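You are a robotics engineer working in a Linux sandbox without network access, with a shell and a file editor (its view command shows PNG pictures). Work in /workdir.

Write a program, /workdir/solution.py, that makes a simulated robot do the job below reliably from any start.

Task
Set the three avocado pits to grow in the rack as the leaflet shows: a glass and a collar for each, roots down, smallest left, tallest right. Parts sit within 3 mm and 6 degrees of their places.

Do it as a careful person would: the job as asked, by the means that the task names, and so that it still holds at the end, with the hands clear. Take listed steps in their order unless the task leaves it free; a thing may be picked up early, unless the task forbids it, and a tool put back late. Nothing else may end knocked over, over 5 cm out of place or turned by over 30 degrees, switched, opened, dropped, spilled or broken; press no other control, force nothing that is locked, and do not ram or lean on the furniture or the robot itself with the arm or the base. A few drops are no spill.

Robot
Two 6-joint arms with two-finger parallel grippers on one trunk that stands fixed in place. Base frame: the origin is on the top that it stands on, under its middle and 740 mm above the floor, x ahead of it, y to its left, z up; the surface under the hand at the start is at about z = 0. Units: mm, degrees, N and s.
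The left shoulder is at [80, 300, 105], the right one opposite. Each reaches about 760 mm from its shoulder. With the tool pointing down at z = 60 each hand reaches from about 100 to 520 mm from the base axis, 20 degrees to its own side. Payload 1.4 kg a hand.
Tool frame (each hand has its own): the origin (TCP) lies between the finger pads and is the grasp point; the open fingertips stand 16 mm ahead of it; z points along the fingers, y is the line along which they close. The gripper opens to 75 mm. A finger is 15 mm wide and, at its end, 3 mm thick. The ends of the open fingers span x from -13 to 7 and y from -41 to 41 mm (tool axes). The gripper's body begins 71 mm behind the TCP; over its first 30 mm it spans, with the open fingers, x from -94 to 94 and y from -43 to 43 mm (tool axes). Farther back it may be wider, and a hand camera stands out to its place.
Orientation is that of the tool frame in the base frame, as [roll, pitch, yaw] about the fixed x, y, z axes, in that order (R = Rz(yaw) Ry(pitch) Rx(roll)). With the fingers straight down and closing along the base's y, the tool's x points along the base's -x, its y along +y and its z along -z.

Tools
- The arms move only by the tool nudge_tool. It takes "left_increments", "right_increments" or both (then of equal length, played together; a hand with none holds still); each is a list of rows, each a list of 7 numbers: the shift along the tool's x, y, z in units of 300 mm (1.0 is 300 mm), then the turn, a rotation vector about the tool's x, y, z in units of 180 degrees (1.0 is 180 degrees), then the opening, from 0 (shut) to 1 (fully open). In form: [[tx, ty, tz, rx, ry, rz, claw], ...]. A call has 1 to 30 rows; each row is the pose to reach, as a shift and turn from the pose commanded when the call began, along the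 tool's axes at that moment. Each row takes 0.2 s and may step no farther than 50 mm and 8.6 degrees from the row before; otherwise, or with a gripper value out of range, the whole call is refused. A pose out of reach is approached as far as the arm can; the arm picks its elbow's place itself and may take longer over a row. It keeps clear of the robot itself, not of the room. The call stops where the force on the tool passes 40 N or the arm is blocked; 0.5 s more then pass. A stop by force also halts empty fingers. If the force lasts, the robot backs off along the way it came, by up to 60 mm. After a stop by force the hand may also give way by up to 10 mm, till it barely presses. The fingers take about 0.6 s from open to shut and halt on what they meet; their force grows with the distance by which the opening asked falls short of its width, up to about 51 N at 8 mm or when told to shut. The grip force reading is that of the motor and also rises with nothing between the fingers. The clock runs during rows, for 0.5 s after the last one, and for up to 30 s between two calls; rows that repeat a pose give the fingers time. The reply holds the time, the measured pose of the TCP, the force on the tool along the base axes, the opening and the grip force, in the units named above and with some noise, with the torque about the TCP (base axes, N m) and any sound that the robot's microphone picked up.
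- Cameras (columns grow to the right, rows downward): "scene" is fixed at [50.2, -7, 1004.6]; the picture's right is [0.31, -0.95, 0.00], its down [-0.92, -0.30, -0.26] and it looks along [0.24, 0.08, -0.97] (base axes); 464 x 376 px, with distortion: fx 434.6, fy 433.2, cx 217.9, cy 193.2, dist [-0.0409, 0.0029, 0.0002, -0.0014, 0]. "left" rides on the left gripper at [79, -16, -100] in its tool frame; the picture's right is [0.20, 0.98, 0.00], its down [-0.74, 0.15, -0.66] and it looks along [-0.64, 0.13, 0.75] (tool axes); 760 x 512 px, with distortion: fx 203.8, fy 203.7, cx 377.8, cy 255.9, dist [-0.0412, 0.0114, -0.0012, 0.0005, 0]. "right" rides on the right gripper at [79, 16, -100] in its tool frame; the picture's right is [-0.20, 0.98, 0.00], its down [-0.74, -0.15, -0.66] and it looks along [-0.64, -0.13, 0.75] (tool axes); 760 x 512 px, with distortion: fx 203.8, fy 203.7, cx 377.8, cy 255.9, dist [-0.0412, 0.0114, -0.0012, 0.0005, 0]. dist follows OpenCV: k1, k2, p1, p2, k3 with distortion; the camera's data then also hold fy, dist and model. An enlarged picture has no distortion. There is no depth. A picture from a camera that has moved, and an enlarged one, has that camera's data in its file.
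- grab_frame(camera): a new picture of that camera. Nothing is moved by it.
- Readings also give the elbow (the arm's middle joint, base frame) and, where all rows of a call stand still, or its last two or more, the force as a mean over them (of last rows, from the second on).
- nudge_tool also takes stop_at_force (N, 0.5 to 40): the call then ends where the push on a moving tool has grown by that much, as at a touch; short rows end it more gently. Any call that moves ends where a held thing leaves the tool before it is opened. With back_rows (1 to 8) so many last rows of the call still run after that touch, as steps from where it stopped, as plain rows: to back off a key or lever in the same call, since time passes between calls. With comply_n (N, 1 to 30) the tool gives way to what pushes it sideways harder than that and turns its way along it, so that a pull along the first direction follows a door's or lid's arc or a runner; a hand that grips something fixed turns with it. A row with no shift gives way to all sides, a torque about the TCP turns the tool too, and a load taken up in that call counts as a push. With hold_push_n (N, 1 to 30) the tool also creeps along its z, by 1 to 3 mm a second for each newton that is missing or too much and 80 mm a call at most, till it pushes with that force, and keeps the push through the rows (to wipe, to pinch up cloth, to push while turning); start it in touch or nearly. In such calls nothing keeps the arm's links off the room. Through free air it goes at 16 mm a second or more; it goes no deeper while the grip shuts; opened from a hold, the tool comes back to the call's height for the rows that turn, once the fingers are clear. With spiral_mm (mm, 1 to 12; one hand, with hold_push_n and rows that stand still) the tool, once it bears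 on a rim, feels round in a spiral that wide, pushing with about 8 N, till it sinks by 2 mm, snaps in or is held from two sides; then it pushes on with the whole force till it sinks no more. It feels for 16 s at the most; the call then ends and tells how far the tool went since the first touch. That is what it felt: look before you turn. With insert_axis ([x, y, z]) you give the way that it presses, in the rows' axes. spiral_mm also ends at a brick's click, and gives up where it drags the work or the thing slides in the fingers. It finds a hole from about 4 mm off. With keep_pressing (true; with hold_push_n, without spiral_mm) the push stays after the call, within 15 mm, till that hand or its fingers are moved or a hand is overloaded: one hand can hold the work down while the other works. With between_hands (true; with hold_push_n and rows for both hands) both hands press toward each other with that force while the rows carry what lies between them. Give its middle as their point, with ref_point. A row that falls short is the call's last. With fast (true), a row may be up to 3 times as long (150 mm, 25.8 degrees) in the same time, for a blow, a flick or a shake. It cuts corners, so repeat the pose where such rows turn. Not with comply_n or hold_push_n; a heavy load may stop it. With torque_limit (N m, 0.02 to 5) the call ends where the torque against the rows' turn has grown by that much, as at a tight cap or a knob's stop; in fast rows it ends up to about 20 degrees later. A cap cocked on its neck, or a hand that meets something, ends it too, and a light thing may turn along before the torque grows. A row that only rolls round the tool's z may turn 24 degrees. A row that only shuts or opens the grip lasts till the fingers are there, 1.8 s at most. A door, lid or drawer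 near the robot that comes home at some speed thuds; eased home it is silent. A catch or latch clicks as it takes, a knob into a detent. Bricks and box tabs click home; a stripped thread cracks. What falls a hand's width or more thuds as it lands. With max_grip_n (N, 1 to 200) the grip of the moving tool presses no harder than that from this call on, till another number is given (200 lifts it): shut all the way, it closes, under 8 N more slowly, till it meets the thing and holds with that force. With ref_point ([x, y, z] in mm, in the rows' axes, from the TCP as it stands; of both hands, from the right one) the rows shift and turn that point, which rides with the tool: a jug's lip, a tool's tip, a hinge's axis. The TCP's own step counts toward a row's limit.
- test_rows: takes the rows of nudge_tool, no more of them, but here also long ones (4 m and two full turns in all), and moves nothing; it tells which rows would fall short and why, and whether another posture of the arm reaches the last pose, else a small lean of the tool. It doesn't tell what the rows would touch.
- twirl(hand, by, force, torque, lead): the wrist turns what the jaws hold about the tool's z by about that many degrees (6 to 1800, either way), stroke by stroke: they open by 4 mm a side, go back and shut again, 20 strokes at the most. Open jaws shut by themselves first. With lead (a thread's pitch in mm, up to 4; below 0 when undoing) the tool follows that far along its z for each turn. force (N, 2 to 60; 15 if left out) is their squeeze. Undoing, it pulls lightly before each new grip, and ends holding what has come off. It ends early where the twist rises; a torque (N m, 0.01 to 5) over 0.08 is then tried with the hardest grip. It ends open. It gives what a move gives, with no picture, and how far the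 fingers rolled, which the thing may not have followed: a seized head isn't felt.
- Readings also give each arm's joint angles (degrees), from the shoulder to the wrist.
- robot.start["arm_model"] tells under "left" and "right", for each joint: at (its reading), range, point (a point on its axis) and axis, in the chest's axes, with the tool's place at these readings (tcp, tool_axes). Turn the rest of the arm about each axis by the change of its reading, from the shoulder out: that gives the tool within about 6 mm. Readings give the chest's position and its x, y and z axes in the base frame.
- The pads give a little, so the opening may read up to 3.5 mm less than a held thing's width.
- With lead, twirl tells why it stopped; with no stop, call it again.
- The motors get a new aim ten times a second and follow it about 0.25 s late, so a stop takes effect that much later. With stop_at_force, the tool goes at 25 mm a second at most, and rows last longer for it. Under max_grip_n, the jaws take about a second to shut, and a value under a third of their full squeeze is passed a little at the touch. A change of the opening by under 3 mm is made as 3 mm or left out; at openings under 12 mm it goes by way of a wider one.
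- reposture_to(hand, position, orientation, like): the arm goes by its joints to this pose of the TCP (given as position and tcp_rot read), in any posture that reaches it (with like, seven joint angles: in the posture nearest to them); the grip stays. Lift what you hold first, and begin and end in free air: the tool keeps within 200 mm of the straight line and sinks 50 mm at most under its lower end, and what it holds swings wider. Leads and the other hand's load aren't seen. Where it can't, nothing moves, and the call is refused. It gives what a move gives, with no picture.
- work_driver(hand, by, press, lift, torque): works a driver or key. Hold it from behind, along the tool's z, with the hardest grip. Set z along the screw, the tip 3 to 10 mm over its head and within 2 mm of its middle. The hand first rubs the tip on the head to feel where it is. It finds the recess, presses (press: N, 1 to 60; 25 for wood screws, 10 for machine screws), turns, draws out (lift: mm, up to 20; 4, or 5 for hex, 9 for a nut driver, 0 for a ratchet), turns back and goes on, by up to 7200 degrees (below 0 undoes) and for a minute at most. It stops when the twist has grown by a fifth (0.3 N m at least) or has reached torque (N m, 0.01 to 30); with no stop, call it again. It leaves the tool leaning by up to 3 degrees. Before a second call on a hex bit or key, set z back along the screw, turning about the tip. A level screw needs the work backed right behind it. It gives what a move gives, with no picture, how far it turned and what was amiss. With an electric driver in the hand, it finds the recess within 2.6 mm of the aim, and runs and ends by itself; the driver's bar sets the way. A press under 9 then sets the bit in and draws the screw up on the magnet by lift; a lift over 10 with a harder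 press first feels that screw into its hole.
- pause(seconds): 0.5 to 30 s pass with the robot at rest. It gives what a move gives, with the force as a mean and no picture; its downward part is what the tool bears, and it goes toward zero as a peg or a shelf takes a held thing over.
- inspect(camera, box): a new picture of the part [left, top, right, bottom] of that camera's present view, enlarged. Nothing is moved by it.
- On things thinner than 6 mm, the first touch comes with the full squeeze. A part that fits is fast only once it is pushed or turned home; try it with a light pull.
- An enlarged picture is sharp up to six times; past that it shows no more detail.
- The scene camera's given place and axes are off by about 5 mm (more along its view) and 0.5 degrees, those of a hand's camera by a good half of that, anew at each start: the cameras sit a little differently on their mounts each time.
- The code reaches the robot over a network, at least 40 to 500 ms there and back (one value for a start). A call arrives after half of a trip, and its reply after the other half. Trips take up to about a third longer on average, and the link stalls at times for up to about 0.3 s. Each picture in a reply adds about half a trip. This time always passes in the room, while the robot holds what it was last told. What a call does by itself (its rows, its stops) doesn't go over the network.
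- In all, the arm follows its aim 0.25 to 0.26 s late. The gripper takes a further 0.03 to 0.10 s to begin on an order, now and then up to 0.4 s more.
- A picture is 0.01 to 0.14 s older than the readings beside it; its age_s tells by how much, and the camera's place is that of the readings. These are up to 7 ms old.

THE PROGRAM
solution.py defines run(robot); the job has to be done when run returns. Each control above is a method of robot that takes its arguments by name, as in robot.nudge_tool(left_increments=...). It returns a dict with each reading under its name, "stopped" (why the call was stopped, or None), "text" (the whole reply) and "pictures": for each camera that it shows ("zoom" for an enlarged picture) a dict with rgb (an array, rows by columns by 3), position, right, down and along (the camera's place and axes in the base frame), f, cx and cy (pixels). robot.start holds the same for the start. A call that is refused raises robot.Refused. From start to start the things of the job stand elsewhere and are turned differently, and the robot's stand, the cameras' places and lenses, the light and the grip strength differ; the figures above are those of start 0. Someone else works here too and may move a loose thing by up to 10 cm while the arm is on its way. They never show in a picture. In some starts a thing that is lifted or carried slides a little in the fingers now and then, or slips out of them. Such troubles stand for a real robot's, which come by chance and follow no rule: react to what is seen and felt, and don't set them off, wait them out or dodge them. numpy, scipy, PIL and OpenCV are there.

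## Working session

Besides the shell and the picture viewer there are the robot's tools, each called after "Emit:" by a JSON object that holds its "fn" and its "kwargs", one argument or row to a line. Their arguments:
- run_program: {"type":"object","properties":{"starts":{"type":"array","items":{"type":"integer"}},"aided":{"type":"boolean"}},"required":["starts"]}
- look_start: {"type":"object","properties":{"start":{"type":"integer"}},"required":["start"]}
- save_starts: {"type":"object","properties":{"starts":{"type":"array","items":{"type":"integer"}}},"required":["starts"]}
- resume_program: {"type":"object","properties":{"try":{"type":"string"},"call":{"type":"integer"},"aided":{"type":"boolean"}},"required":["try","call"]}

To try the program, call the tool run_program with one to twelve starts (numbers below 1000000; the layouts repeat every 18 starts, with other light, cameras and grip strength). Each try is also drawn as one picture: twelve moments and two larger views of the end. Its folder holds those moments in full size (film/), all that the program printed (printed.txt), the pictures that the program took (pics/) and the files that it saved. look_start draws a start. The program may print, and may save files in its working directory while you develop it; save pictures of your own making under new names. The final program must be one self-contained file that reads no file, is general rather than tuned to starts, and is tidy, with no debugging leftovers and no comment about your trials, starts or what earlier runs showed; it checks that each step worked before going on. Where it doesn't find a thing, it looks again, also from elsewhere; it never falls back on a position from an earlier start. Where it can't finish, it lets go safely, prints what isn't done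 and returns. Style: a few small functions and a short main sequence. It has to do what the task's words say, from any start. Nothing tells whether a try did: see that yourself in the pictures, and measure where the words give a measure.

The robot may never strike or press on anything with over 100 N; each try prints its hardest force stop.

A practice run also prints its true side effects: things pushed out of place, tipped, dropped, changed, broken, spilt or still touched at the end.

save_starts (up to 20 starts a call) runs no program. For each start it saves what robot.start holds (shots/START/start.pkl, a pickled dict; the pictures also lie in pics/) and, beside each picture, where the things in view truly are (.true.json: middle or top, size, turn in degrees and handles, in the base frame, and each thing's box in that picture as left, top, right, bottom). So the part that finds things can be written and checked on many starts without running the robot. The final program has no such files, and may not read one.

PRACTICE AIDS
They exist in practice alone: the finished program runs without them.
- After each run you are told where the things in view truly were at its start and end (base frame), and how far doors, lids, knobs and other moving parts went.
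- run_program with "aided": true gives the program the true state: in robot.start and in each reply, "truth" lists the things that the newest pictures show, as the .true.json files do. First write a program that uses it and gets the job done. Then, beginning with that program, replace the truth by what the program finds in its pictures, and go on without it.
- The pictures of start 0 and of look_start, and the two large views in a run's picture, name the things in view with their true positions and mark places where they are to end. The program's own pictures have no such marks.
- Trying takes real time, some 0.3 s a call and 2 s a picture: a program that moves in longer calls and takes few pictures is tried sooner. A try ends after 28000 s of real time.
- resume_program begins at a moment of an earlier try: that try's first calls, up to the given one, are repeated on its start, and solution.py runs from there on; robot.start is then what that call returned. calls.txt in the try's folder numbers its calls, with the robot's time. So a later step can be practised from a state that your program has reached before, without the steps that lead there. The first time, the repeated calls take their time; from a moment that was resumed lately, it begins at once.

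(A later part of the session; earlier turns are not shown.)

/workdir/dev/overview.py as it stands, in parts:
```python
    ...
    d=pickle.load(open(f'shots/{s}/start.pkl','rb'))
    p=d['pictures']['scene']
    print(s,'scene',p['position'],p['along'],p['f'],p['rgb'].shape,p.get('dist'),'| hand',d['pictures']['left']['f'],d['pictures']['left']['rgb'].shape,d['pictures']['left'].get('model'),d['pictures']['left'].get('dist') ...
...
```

View /workdir/view/ov0.png

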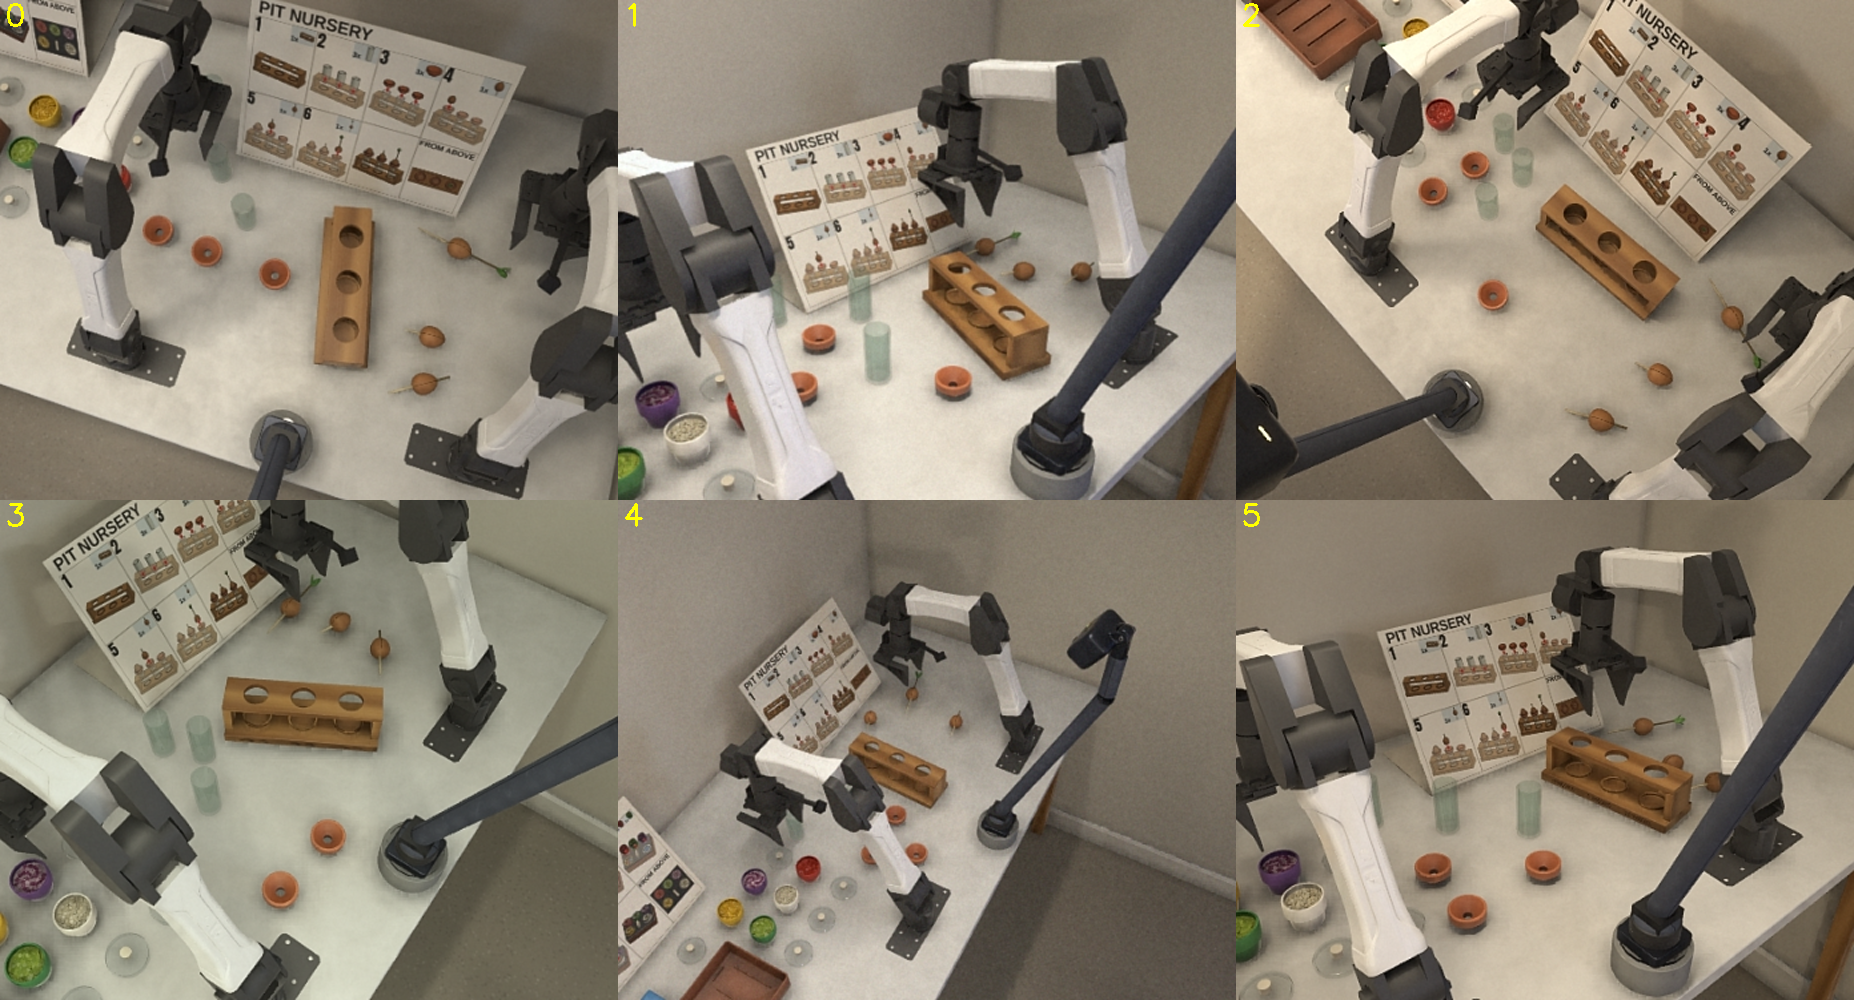

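View /workdir/view/ov1.png

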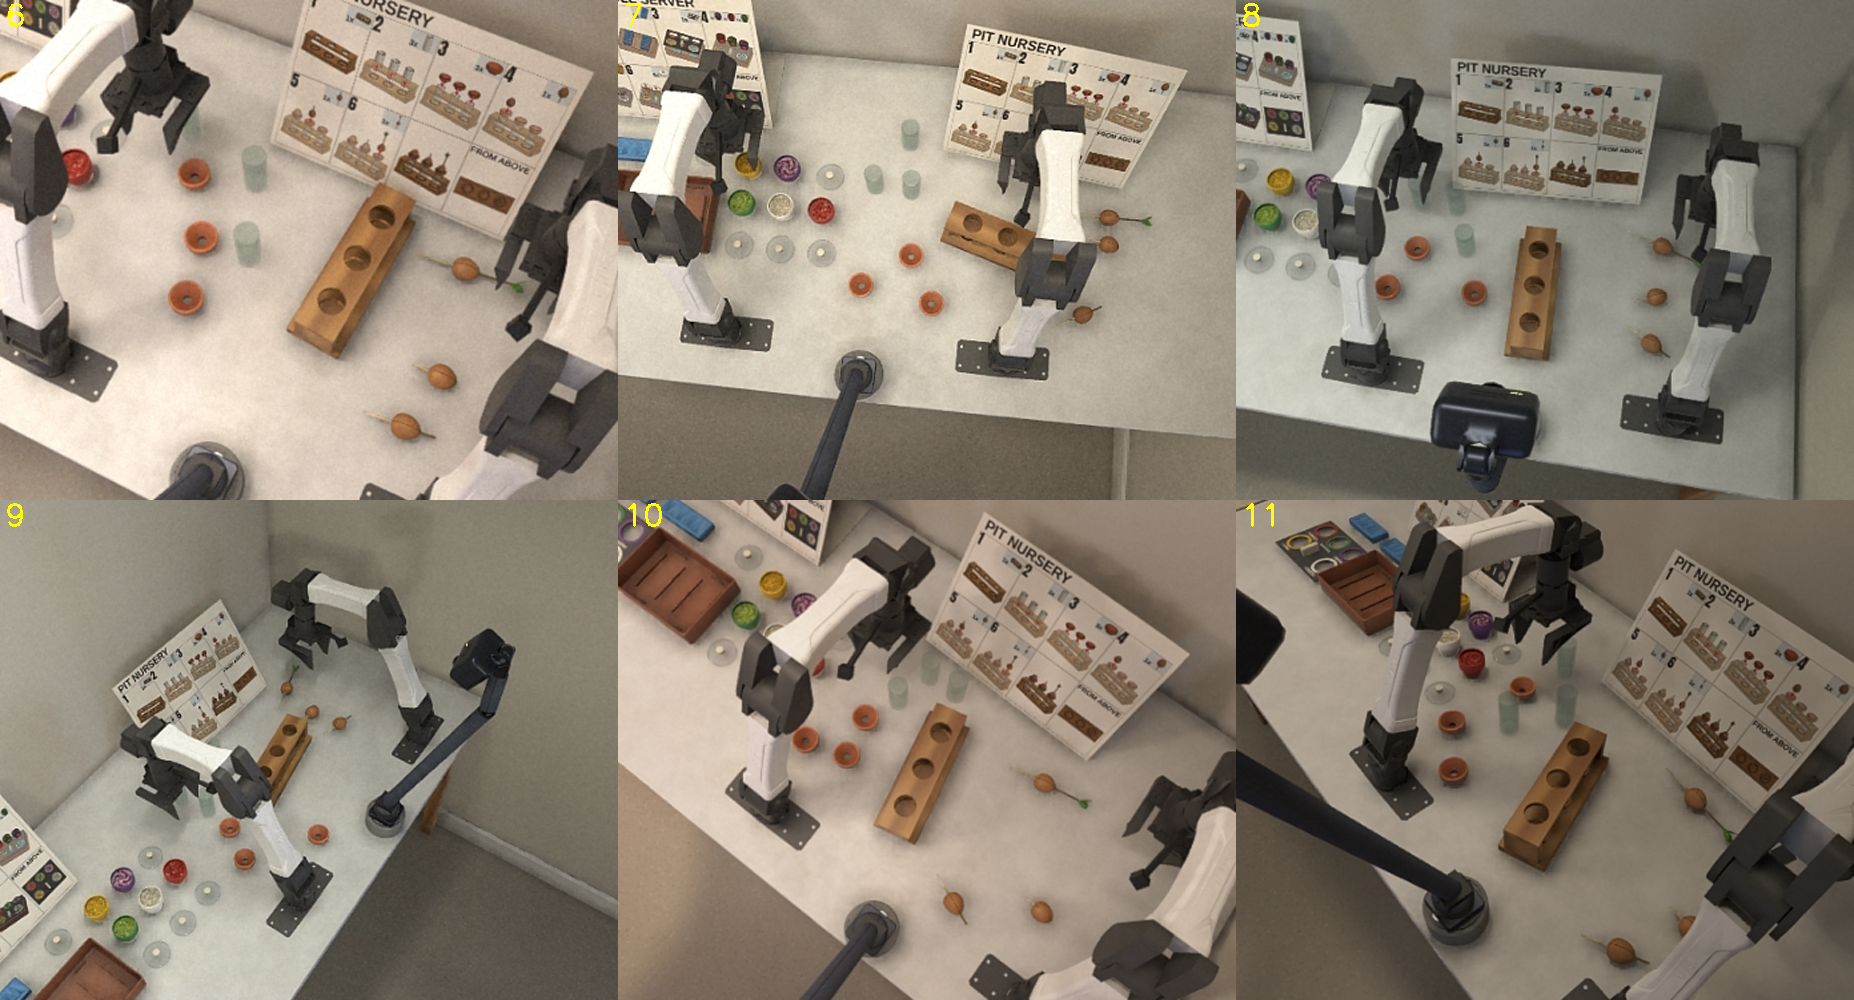

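View /workdir/view/ov2.png

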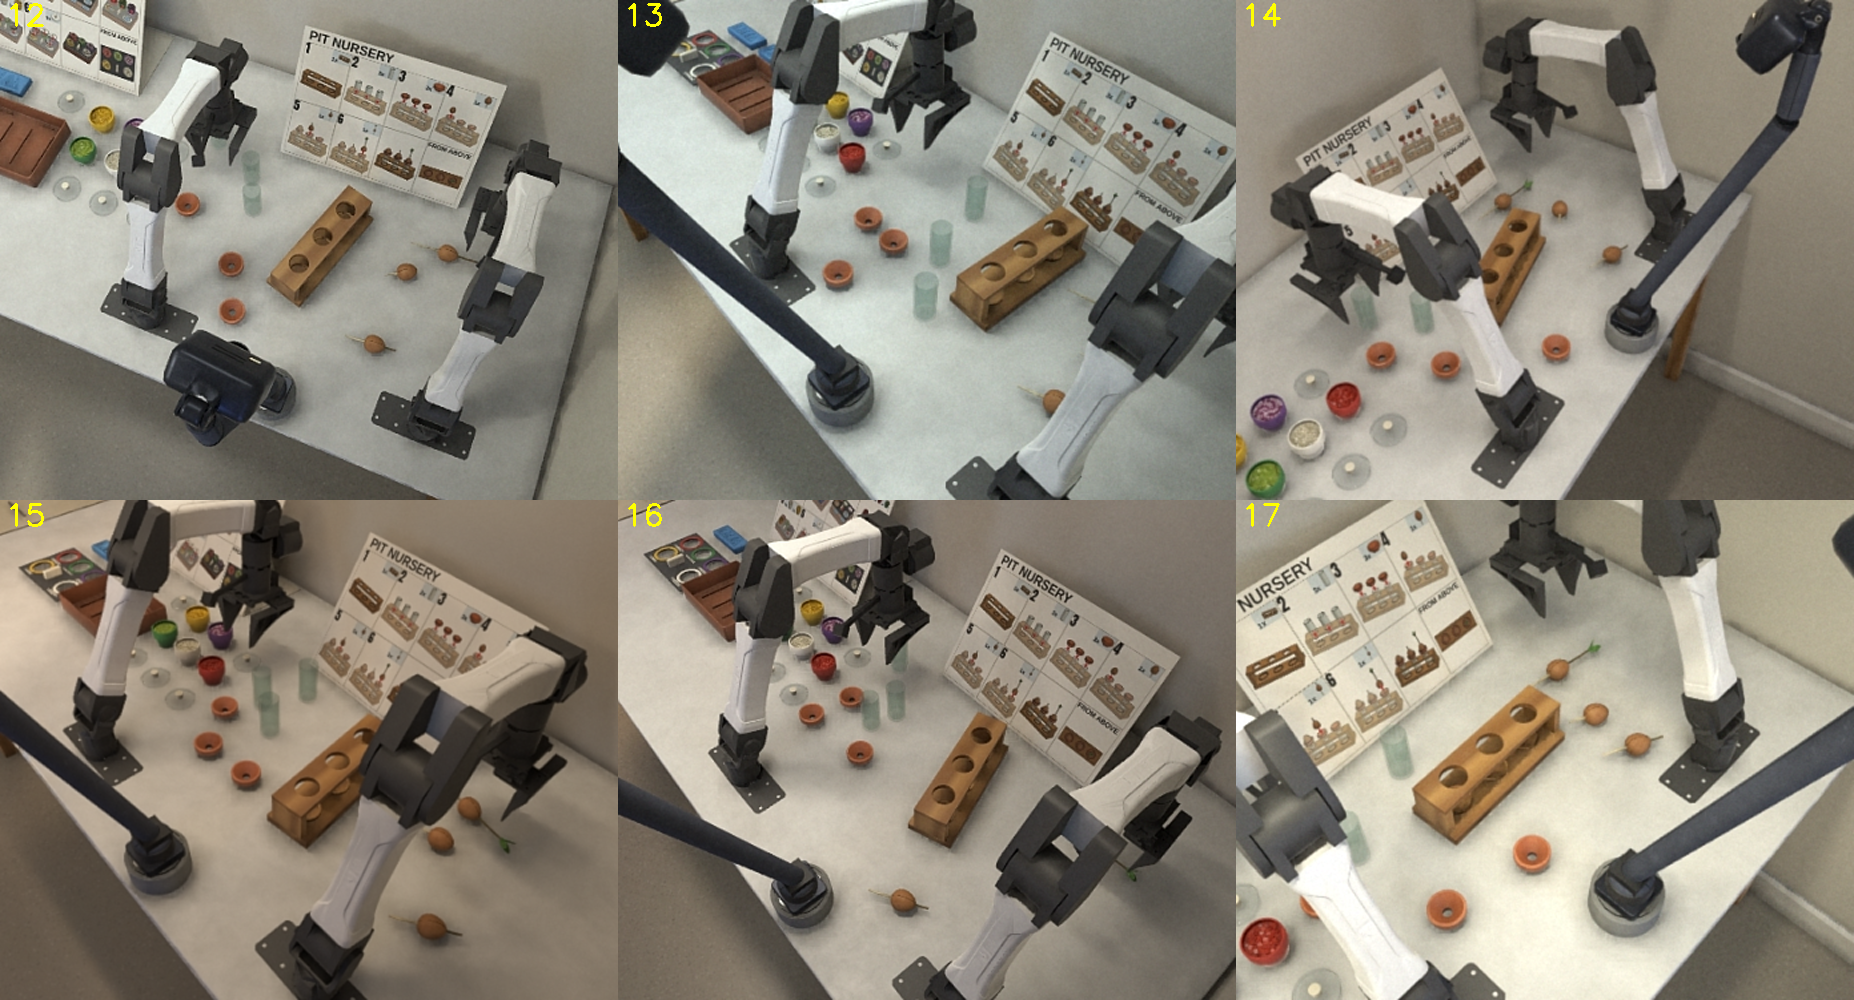

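```bash
cd /workdir; cat > solution.py <<'E'
import numpy as np, pickle, os, time
def run(robot):
    print(os.getcwd(), [k for k in robot.start], robot.start.get('truth'))
    out=[]
    for cam,box in [('scene',[175,0,400,170]),('scene',[180,15,290,105]),('scene',[280,30,390,120]),('scene',[175,65,285,150]),('scene',[255,85,365,170]),('scene',[190,150,345,280]),('scene',[305,160,385,225]),('scene',[280,238,360,303]),('scene',[150,140,240,222]),('right',[370,110,570,240]),('left',[380,0,520,95])]:
        t=time.time()
        r=robot.inspect(camera=cam,box=box)
        p=r['pictures']['zoom']
        print(box,time.time()-t,list(r['pictures']),{k:(v.shape if k=='rgb' else v) for k,v in p.items()},r.get('time_s'))
    print(r['text']); print(list(r))
    r=robot.nudge_tool(left_increments=[[0,0,-0.1,0,0,0,1],[0,0,-0.2,0,0,0,1]])
    print(r['text']); print(list(r),list(r['pictures']))
    r=robot.grab_frame(camera='left')
    print(r['text']); print(list(r),list(r['pictures']))
    r=robot.test_rows(left_increments=[[0,0,-0.1,0,0,0,1],[-2,0,-0.2,0,0,0,1]])
    print(r)
    r=robot.reposture_to(hand='left',position=[350,250,220],orientation=[180,0,180])
    print(r['text']); print(list(r),list(r['pictures']))
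    r=robot.pause(seconds=1)
    print(r['text']); print(list(r),list(r['pictures']))
E
```

```text
(no output)
```

Emit:
{"fn": "run_program", "kwargs": {
  "starts": [0],
  "aided": true
}}

```text
start 0: the program crashed; ended at 6 s after 15 calls; force stops 0; side effects: none; picture: runs/003_start0/film.png
truly, at the start (base frame, mm): sprouting rack middle [273.0, -29.0, 41.0], turned 13.0 degrees; tall glass middle [347.0, 177.0, 45.0], turned 158.0 degrees; pit collar middle [263.0, 96.0, 12.0], turned -77.0 degrees; tall glass middle [548.0, 304.0, 45.0], turned -79.0 degrees; pit collar middle [267.0, 223.0, 12.0], turned -121.0 degrees; tall glass middle [422.0, 251.0, 45.0], turned 50.0 degrees; pit collar middle [277.0, 319.0, 12.0], turned -72.0 degrees; split avocado pit middle [238.0, -180.0, 17.0], turned 18.0 degrees; budding avocado pit middle [154.0, -191.0, 17.0], turned 49.0 degrees; leafy avocado pit middle [403.0, -209.0, 17.0], turned 35.0 degrees; red cup middle [342.0, 424.0, 23.0], turned -90.0 degrees; cup lid middle [432.0, 420.0, 11.0], turned -90.0 degrees; cup lid middle [252.0, 416.0, 11.0], turned -90.0 degrees; purple cup middle [432.0, 513.0, 23.0], turned -90.0 degrees; white cup middle [342.0, 513.0, 23.0], turned -90.0 degrees; cup lid middle [252.0, 509.0, 11.0], turned -90.0 degrees
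truly, at the end (base frame, mm): sprouting rack middle [273.0, -29.0, 41.0], turned 13.0 degrees; tall glass middle [347.0, 177.0, 45.0], turned 158.0 degrees; pit collar middle [263.0, 96.0, 12.0], turned -77.0 degrees; tall glass middle [548.0, 304.0, 45.0], turned -79.0 degrees; pit collar middle [267.0, 223.0, 12.0], turned -121.0 degrees; tall glass middle [422.0, 251.0, 45.0], turned 50.0 degrees; pit collar middle [277.0, 319.0, 12.0], turned -72.0 degrees; split avocado pit middle [238.0, -180.0, 17.0], turned 18.0 degrees; budding avocado pit middle [154.0, -191.0, 17.0], turned 49.0 degrees; leafy avocado pit middle [403.0, -209.0, 17.0], turned 35.0 degrees; red cup middle [342.0, 424.0, 23.0], turned -90.0 degrees; cup lid middle [432.0, 420.0, 11.0], turned -90.0 degrees; cup lid middle [252.0, 416.0, 11.0], turned -90.0 degrees; purple cup middle [432.0, 513.0, 23.0], turned -90.0 degrees; white cup middle [342.0, 513.0, 23.0], turned -90.0 degrees; cup lid middle [252.0, 509.0, 11.0], turned -90.0 degrees
.0], 'size': [54.0, 54.0, 24.0], 'yaw': -77.0, 'tilt': 0, 'foot_top_z': [0.0, 24.0]}, {'name': 'tall glass', 'centre': [548.0, 304.0, 45.0], 'size': [40.0, 40.0, 90.0], 'yaw': -79.0, 'tilt': 0, 'foot_top_z': [0.0, 90.0]}, {'name': 'pit collar', 'centre': [267.0, 223.0, 12.0], 'size': [54.0, 54.0, 24.0], 'yaw': -121.0, 'tilt': 0, 'foot_top_z': [0.0, 24.0]}, {'name': 'tall glass', 'centre': [422.0, 251.0, 45.0], 'size': [40.0, 40.0, 90.0], 'yaw': 50.0, 'tilt': 0, 'foot_top_z': [0.0, 90.0]}, {'name': 'pit collar', 'centre': [277.0, 319.0, 12.0], 'size': [54.0, 54.0, 24.0], 'yaw': -72.0, 'tilt': 0, 'foot_top_z': [0.0, 24.0]}, {'name': 'split avocado pit', 'centre': [238.0, -180.0, 17.0], 'size': [35.0, 36.0, 70.0], 'yaw': 18.0, 'tilt': 90, 'foot_top_z': [0.0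, 35.0]}, {'name': 'budding avocado pit', 'centre': [154.0, -191.0, 17.0], 'size': [35.0, 36.0, 108.0], 'yaw': 49.0, 'tilt': 90, 'foot_top_z': [0.0, 35.0]}, {'name': 'leafy avocado pit', 'centre': [403.0, -209.0, 17.0], 'size': [35.0, 36.0, 179.0], 'yaw': 35.0, 'tilt': 90, 'foot_top_z': [0.0, 35.0]}, {'name': 'red cup', 'centre': [342.0, 424.0, 23.0], 'size': [57.0, 57.0, 46.0], 'yaw': -90.0, 'tilt': 0, 'foot_top_z': [0.0, 46.0]}, {'name': 'cup lid', 'centre': [432.0, 420.0, 11.0], 'size': [64.0, 64.0, 21.0], 'yaw': -90.0, 'tilt': 0, 'foot_top_z': [0.0, 21.0]}, {'name': 'cup lid', 'centre': [252.0, 416.0, 11.0], 'size': [64.0, 64.0, 21.0], 'yaw': -90.0, 'tilt': 0, 'foot_top_z': [0.0, 21.0]}, {'name': 'purple cup', 'centre': [432.0, 513.0, 23.0], 'size': [57.0, 57.0, 46.0], 'yaw': -90.0, 'tilt': 0, 'foot_top_z': [0.0, 46.0]}, {'name': 'white cup', 'centre': [342.0, 513.0, 23.0], 'size': [57.0, 57.0, 46.0], 'yaw': -90.0, 'tilt': 0, 'foot_top_z': [0.0, 46.0]}, {'name': 'cup lid', 'centre': [252.0, 509.0, 11.0], 'size': [64.0, 64.0, 21.0], 'yaw': -90.0, 'tilt': 0, 'foot_top_z': [0.0, 21.0]}], 'pictures': {}}
Traceback (most recent call last):
  File "solution.py", line 17, in run
    r=robot.reposture_to(hand='left',position=[350,250,220],orientation=[180,0,180])
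Refused: it found no way there; nothing moved
```

```bash
cd /workdir; ls -R runs/003_start0 | head -70; cut -c1-700 runs/003_start0/printed.txt; cat runs/003_start0/calls.txt
```

```text
runs/003_start0:
calls.txt
film
film.png
pics
printed.txt
solution.py

runs/003_start0/film:
00_0s.png
01_0s.png
02_0s.png
03_5s.png
04_5s.png
05_5s.png
06_5s.png
07_5s.png
08_5s.png
09_6s.png
10_6s.png
11_6s.png

runs/003_start0/pics:
000_left.json
000_left.png
000_right.json
000_right.png
000_scene.json
000_scene.png
001_zoom.json
001_zoom.png
002_zoom.json
002_zoom.png
003_zoom.json
003_zoom.png
004_zoom.json
004_zoom.png
005_zoom.json
005_zoom.png
006_zoom.json
006_zoom.png
007_zoom.json
007_zoom.png
008_zoom.json
008_zoom.png
009_zoom.json
009_zoom.png
010_zoom.json
010_zoom.png
011_zoom.json
011_zoom.png
014_left.json
014_left.png
/workdir/runs/003_start0 ['stopped', 'text', 'time_s', 'left_position', 'left_tcp_rot', 'left_contact_force', 'left_ft_torque', 'left_finger_gap', 'left_grip_force', 'left_joint angles', 'left_elbow', 'right_position', 'right_tcp_rot', 'right_contact_force', 'right_ft_torque', 'right_finger_gap', 'right_grip_force', 'right_joint angles', 'right_elbow', 'chest position', 'chest axes', 'truth', 'pictures', 'arm_model'] [{'name': 'sprouting rack', 'centre': [273.0, -29.0, 41.0], 'size': [260.0, 90.0, 82.0], 'yaw': 13.0, 'tilt': 0, 'foot_top_z': [0.0, 82.0]}, {'name': 'tall glass', 'centre': [347.0, 177.0, 45.0], 'size': [40.0, 40.0, 90.0], 'yaw': 158.0, 'tilt': 0, 'foot_top_z': [0.0, 90.0]}, {'
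[175, 0, 400, 170] 0.38011860847473145 ['zoom'] {'position': array([  50.2,   -7. , 1004.6]), 'right': array([ 0.3059, -0.9521,  0.    ]), 'down': array([-0.9201, -0.2957, -0.257 ]), 'along': array([ 0.2447,  0.0786, -0.9664]), 'f': 882.0, 'cx': 87.5, 'cy': 413.7, 'age_s': 0.108, 'rgb': (380, 464, 3)} None
[180, 15, 290, 105] 0.4006671905517578 ['zoom'] {'position': array([  50.2,   -7. , 1004.6]), 'right': array([ 0.3059, -0.9521,  0.    ]), 'down': array([-0.9201, -0.2957, -0.257 ]), 'along': array([ 0.2447,  0.0786, -0.9664]), 'f': 1802.4, 'cx': 159.6, 'cy': 747.9, 'age_s': 0.135, 'rgb': (380, 464, 3)} None
[280, 30, 390, 120] 0.40918993949890137 ['zoom'] {'position': array([  50.2,   -7. , 1004.6]), 'right': array([ 0.3059, -0.9521,  0.    ]), 'down': array([-0.9201, -0.2957, -0.257 ]), 'along': array([ 0.2447,  0.0786, -0.9664]), 'f': 1788.7, 'cx': -255.6, 'cy': 683.0, 'age_s': 0.139, 'rgb': (380, 464, 3)} None
[175, 65, 285, 150] 0.3917219638824463 ['zoom'] {'position': array([  50.2,   -7. , 1004.6]), 'right': array([ 0.3059, -0.9521,  0.    ]), 'down': array([-0.9201, -0.2957, -0.257 ]), 'along': array([ 0.2447,  0.0786, -0.9664]), 'f': 1825.4, 'cx': 180.4, 'cy': 552.4, 'age_s': 0.112, 'rgb': (380, 464, 3)} None
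[255, 85, 365, 170] 0.3962376117706299 ['zoom'] {'position': array([  50.2,   -7. , 1004.6]), 'right': array([ 0.3059, -0.9521,  0.    ]), 'down': array([-0.9201, -0.2957, -0.257 ]), 'along': array([ 0.2447,  0.0786, -0.9664]), 'f': 1812.3, 'cx': -155.0, 'cy': 466.9, 'age_s': 0.115, 'rgb': (380, 464, 3)} None
[190, 150, 345, 280] 0.3917732238769531 ['zoom'] {'position': array([  50.2,   -7. , 1004.6]), 'right': array([ 0.3059, -0.9521,  0.    ]), 'down': array([-0.9201, -0.2957, -0.257 ]), 'along': array([ 0.2447,  0.0786, -0.9664]), 'f': 1259.4, 'cx': 86.9, 'cy': 126.2, 'age_s': 0.132, 'rgb': (380, 464, 3)} None
[305, 160, 385, 225] 0.3928351402282715 ['zoom'] {'position': array([  50.2,   -7. , 1004.6]), 'right': array([ 0.3059, -0.9521,  0.    ]), 'down': array([-0.9201, -0.2957, -0.257 ]), 'along': array([ 0.2447,  0.0786, -0.9664]), 'f': 2486.8, 'cx': -499.9, 'cy': 194.0, 'age_s': 0.136, 'rgb': (380, 464, 3)} None
[280, 238, 360, 303] 0.37930846214294434 ['zoom'] {'position': array([  50.2,   -7. , 1004.6]), 'right': array([ 0.3059, -0.9521,  0.    ]), 'down': array([-0.9201, -0.2957, -0.257 ]), 'along': array([ 0.2447,  0.0786, -0.9664]), 'f': 2486.8, 'cx': -356.1, 'cy': -256.3, 'age_s': 0.109, 'rgb': (380, 464, 3)} None
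[150, 140, 240, 222] 0.41556787490844727 ['zoom'] {'position': array([  50.2,   -7. , 1004.6]), 'right': array([ 0.3059, -0.9521,  0.    ]), 'down': array([-0.9201, -0.2957, -0.257 ]), 'along': array([ 0.2447,  0.0786, -0.9664]), 'f': 2005.0, 'cx': 337.5, 'cy': 246.6, 'age_s': 0.112, 'rgb': (380, 464, 3)} None
[370, 110, 570, 240] 0.6199610233306885 ['zoom'] {'position': array([ 318.5, -282.3,  231.3]), 'right': array([0.2049, 0.9788, 0.0033]), 'down': array([ 0.7361, -0.1563,  0.6586]), 'along': array([ 0.6451, -0.1325, -0.7525]), 'f': 749.6, 'cx': 29.3, 'cy': 561.5, 'age_s': 0.134, 'rgb': (511, 760, 3)} None
[380, 0, 520, 95] 0.6262016296386719 ['zoom'] {'position': array([319.8, 280.6, 225.1]), 'right': array([-0.2057,  0.9786, -0.0055]), 'down': array([0.7341, 0.158 , 0.6603]), 'along': array([ 0.6471,  0.1318, -0.7509]), 'f': 1037.0, 'cx': 0.7, 'cy': 1345.9, 'age_s': 0.133, 'rgb': (511, 760, 3)} None
5.09 times; it has an f, cx and cy of its own
['stopped', 'text', '5.09 times; it has an f, cx and cy of its own', 'truth', 'pictures']
time_s: 5.0
left_position: [398.2, 297.4, 155.0]
left_tcp_rot: [-179.8, 0.4, -179.9]
left_contact_force: [-1.1, -0.6, -0.9]
left_ft_torque: [0.02, 0.01, 0.0]
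left_finger_gap: 74.9
left_grip_force: 0.1
left_joint angles: [0.3, 25.6, 0.0, 66.2, 87.8, 89.8, 0.4]
left_elbow: [194.2, 299.2, 343.2]
left hand out of reach, approached as far as the arm can: row 2 (row 2: joint 4 at its end (1 is at the shoulder); short by 31.0 mm and 0.0 degrees)
right_position: [399.0, -297.9, 130.6]
right_tcp_rot: [179.8, 0.2, 179.8]
right_contact_force: [0.5, 0.0, 0.1]
right_ft_torque: [-0.02, -0.02, 0.01]
right_finger_gap: 74.9
right_grip_force: 0.0
right_joint angles: [0.2, 25.0, 0.0, 72.7, 82.2, 89.8, 0.4]
right_elbow: [191.0, -299.0, 344.0]
left joints allow a turn about the tool's z of: [120.0, -120.0]
chest position: [-0.0, -0.1, 105.0]
chest axes: [[1.0, 0.0, 0.0], [0.0, 1.0, 0.0], [0.0, 0.0, 1.0]]
['stopped', 'text', 'time_s', 'left_position', 'left_tcp_rot', 'left_contact_force', 'left_ft_torque', 'left_finger_gap', 'left_grip_force', 'left_joint angles', 'left_elbow', 'left hand out of reach, approached as far as the arm can', 'right_position', 'right_tcp_rot', 'right_contact_force', 'right_ft_torque', 'right_finger_gap', 'right_grip_force', 'right_joint angles', 'right_elbow', "left joints allow a turn about the tool's z of", 'chest position', 'chest axes', 'truth', 'pictures'] []
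taken
['stopped', 'text', 'taken', 'truth', 'pictures'] ['left']
{'stopped': None, 'text': 'left hand would fall short: row 1, 2 (row 1: joint 4 at its end (1 is at the shoulder); short by 29.0 mm and 0.0 degrees; no clear posture reaches the last pose from here)', 'left hand would fall short': 'row 1, 2 (row 1: joint 4 at its end (1 is at the shoulder); short by 29.0 mm and 0.0 degrees; no clear posture reaches the last pose from here)', 'truth': [{'name': 'sprouting rack', 'centre': [273.0, -29.0, 41.0], 'size': [260.0, 90.0, 82.0], 'yaw': 13.0, 'tilt': 0, 'foot_top_z': [0.0, 82.0]}, {'name': 'tall glass', 'centre': [347.0, 177.0, 45.0], 'size': [40.0, 40.0, 90.0], 'yaw': 158.0, 'tilt': 0, 'foot_top_z': [0.0, 90.0]}, {'name': 'pit collar', 'centre': [26
Traceback (most recent call last):
  File "solution.py", line 17, in run
    r=robot.reposture_to(hand='left',position=[350,250,220],orientation=[180,0,180])
Refused: it found no way there; nothing moved
1 0.2 s inspect
2 0.5 s inspect
3 0.9 s inspect
4 1.2 s inspect
5 1.6 s inspect
6 1.9 s inspect
7 2.3 s inspect
8 2.7 s inspect
9 3.0 s inspect
10 3.4 s inspect
11 3.8 s inspect
12 5.0 s nudge_tool
13 5.3 s grab_frame
14 5.6 s test_rows
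```

View /workdir/runs/003_start0/film.png

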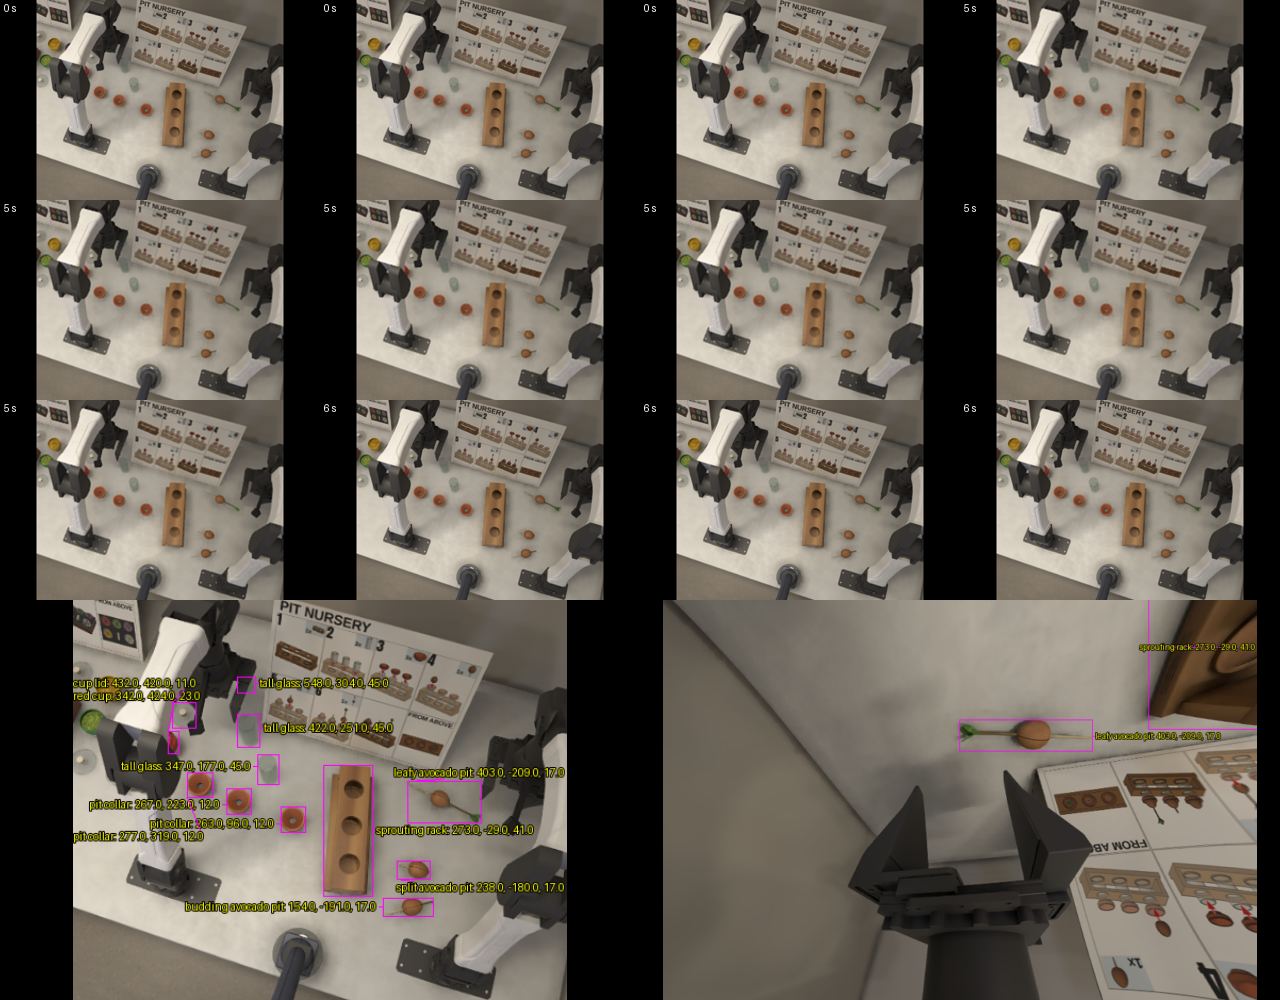

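```bash
cd /workdir; cat > dev/tile.py <<'E'
import sys,cv2,numpy as np
def tile(ims,cols,out,w=None,labels=None):
    w=w or max(i.shape[1] for i in ims)
    ims=[cv2.resize(i,(w,int(round(i.shape[0]*w/i.shape[1]))),interpolation=cv2.INTER_AREA if w<i.shape[1] else cv2.INTER_CUBIC) for i in ims]
    h=max(i.shape[0] for i in ims)
    rows=(len(ims)+cols-1)//cols
    g=np.zeros((rows*h,cols*w,3),np.uint8)
    for k,i in enumerate(ims):
        i=i.copy()
        if labels: cv2.putText(i,str(labels[k]),(4,16),0,0.5,(0,255,255),1)
        g[k//cols*h:k//cols*h+i.shape[0],k%cols*w:k%cols*w+w]=i
    cv2.imwrite(out,g)
if __name__=='__main__':
    out,cols,w=sys.argv[1],int(sys.argv[2]),int(sys.argv[3])
    fs=sys.argv[4:]
    tile([cv2.imread(f) for f in fs],cols,out,w,[f.split('/')[-3][-7:]+'/'+f.split('/')[-1][:-4] if f.count('/')>1 else f for f in fs])
E
P=runs/003_start0/pics; python3 dev/tile.py view/a.png 3 600 $P/00{2,3,4,5,6,7,8,9}_zoom.png $P/010_zoom.png
```

```text
(no output)
```

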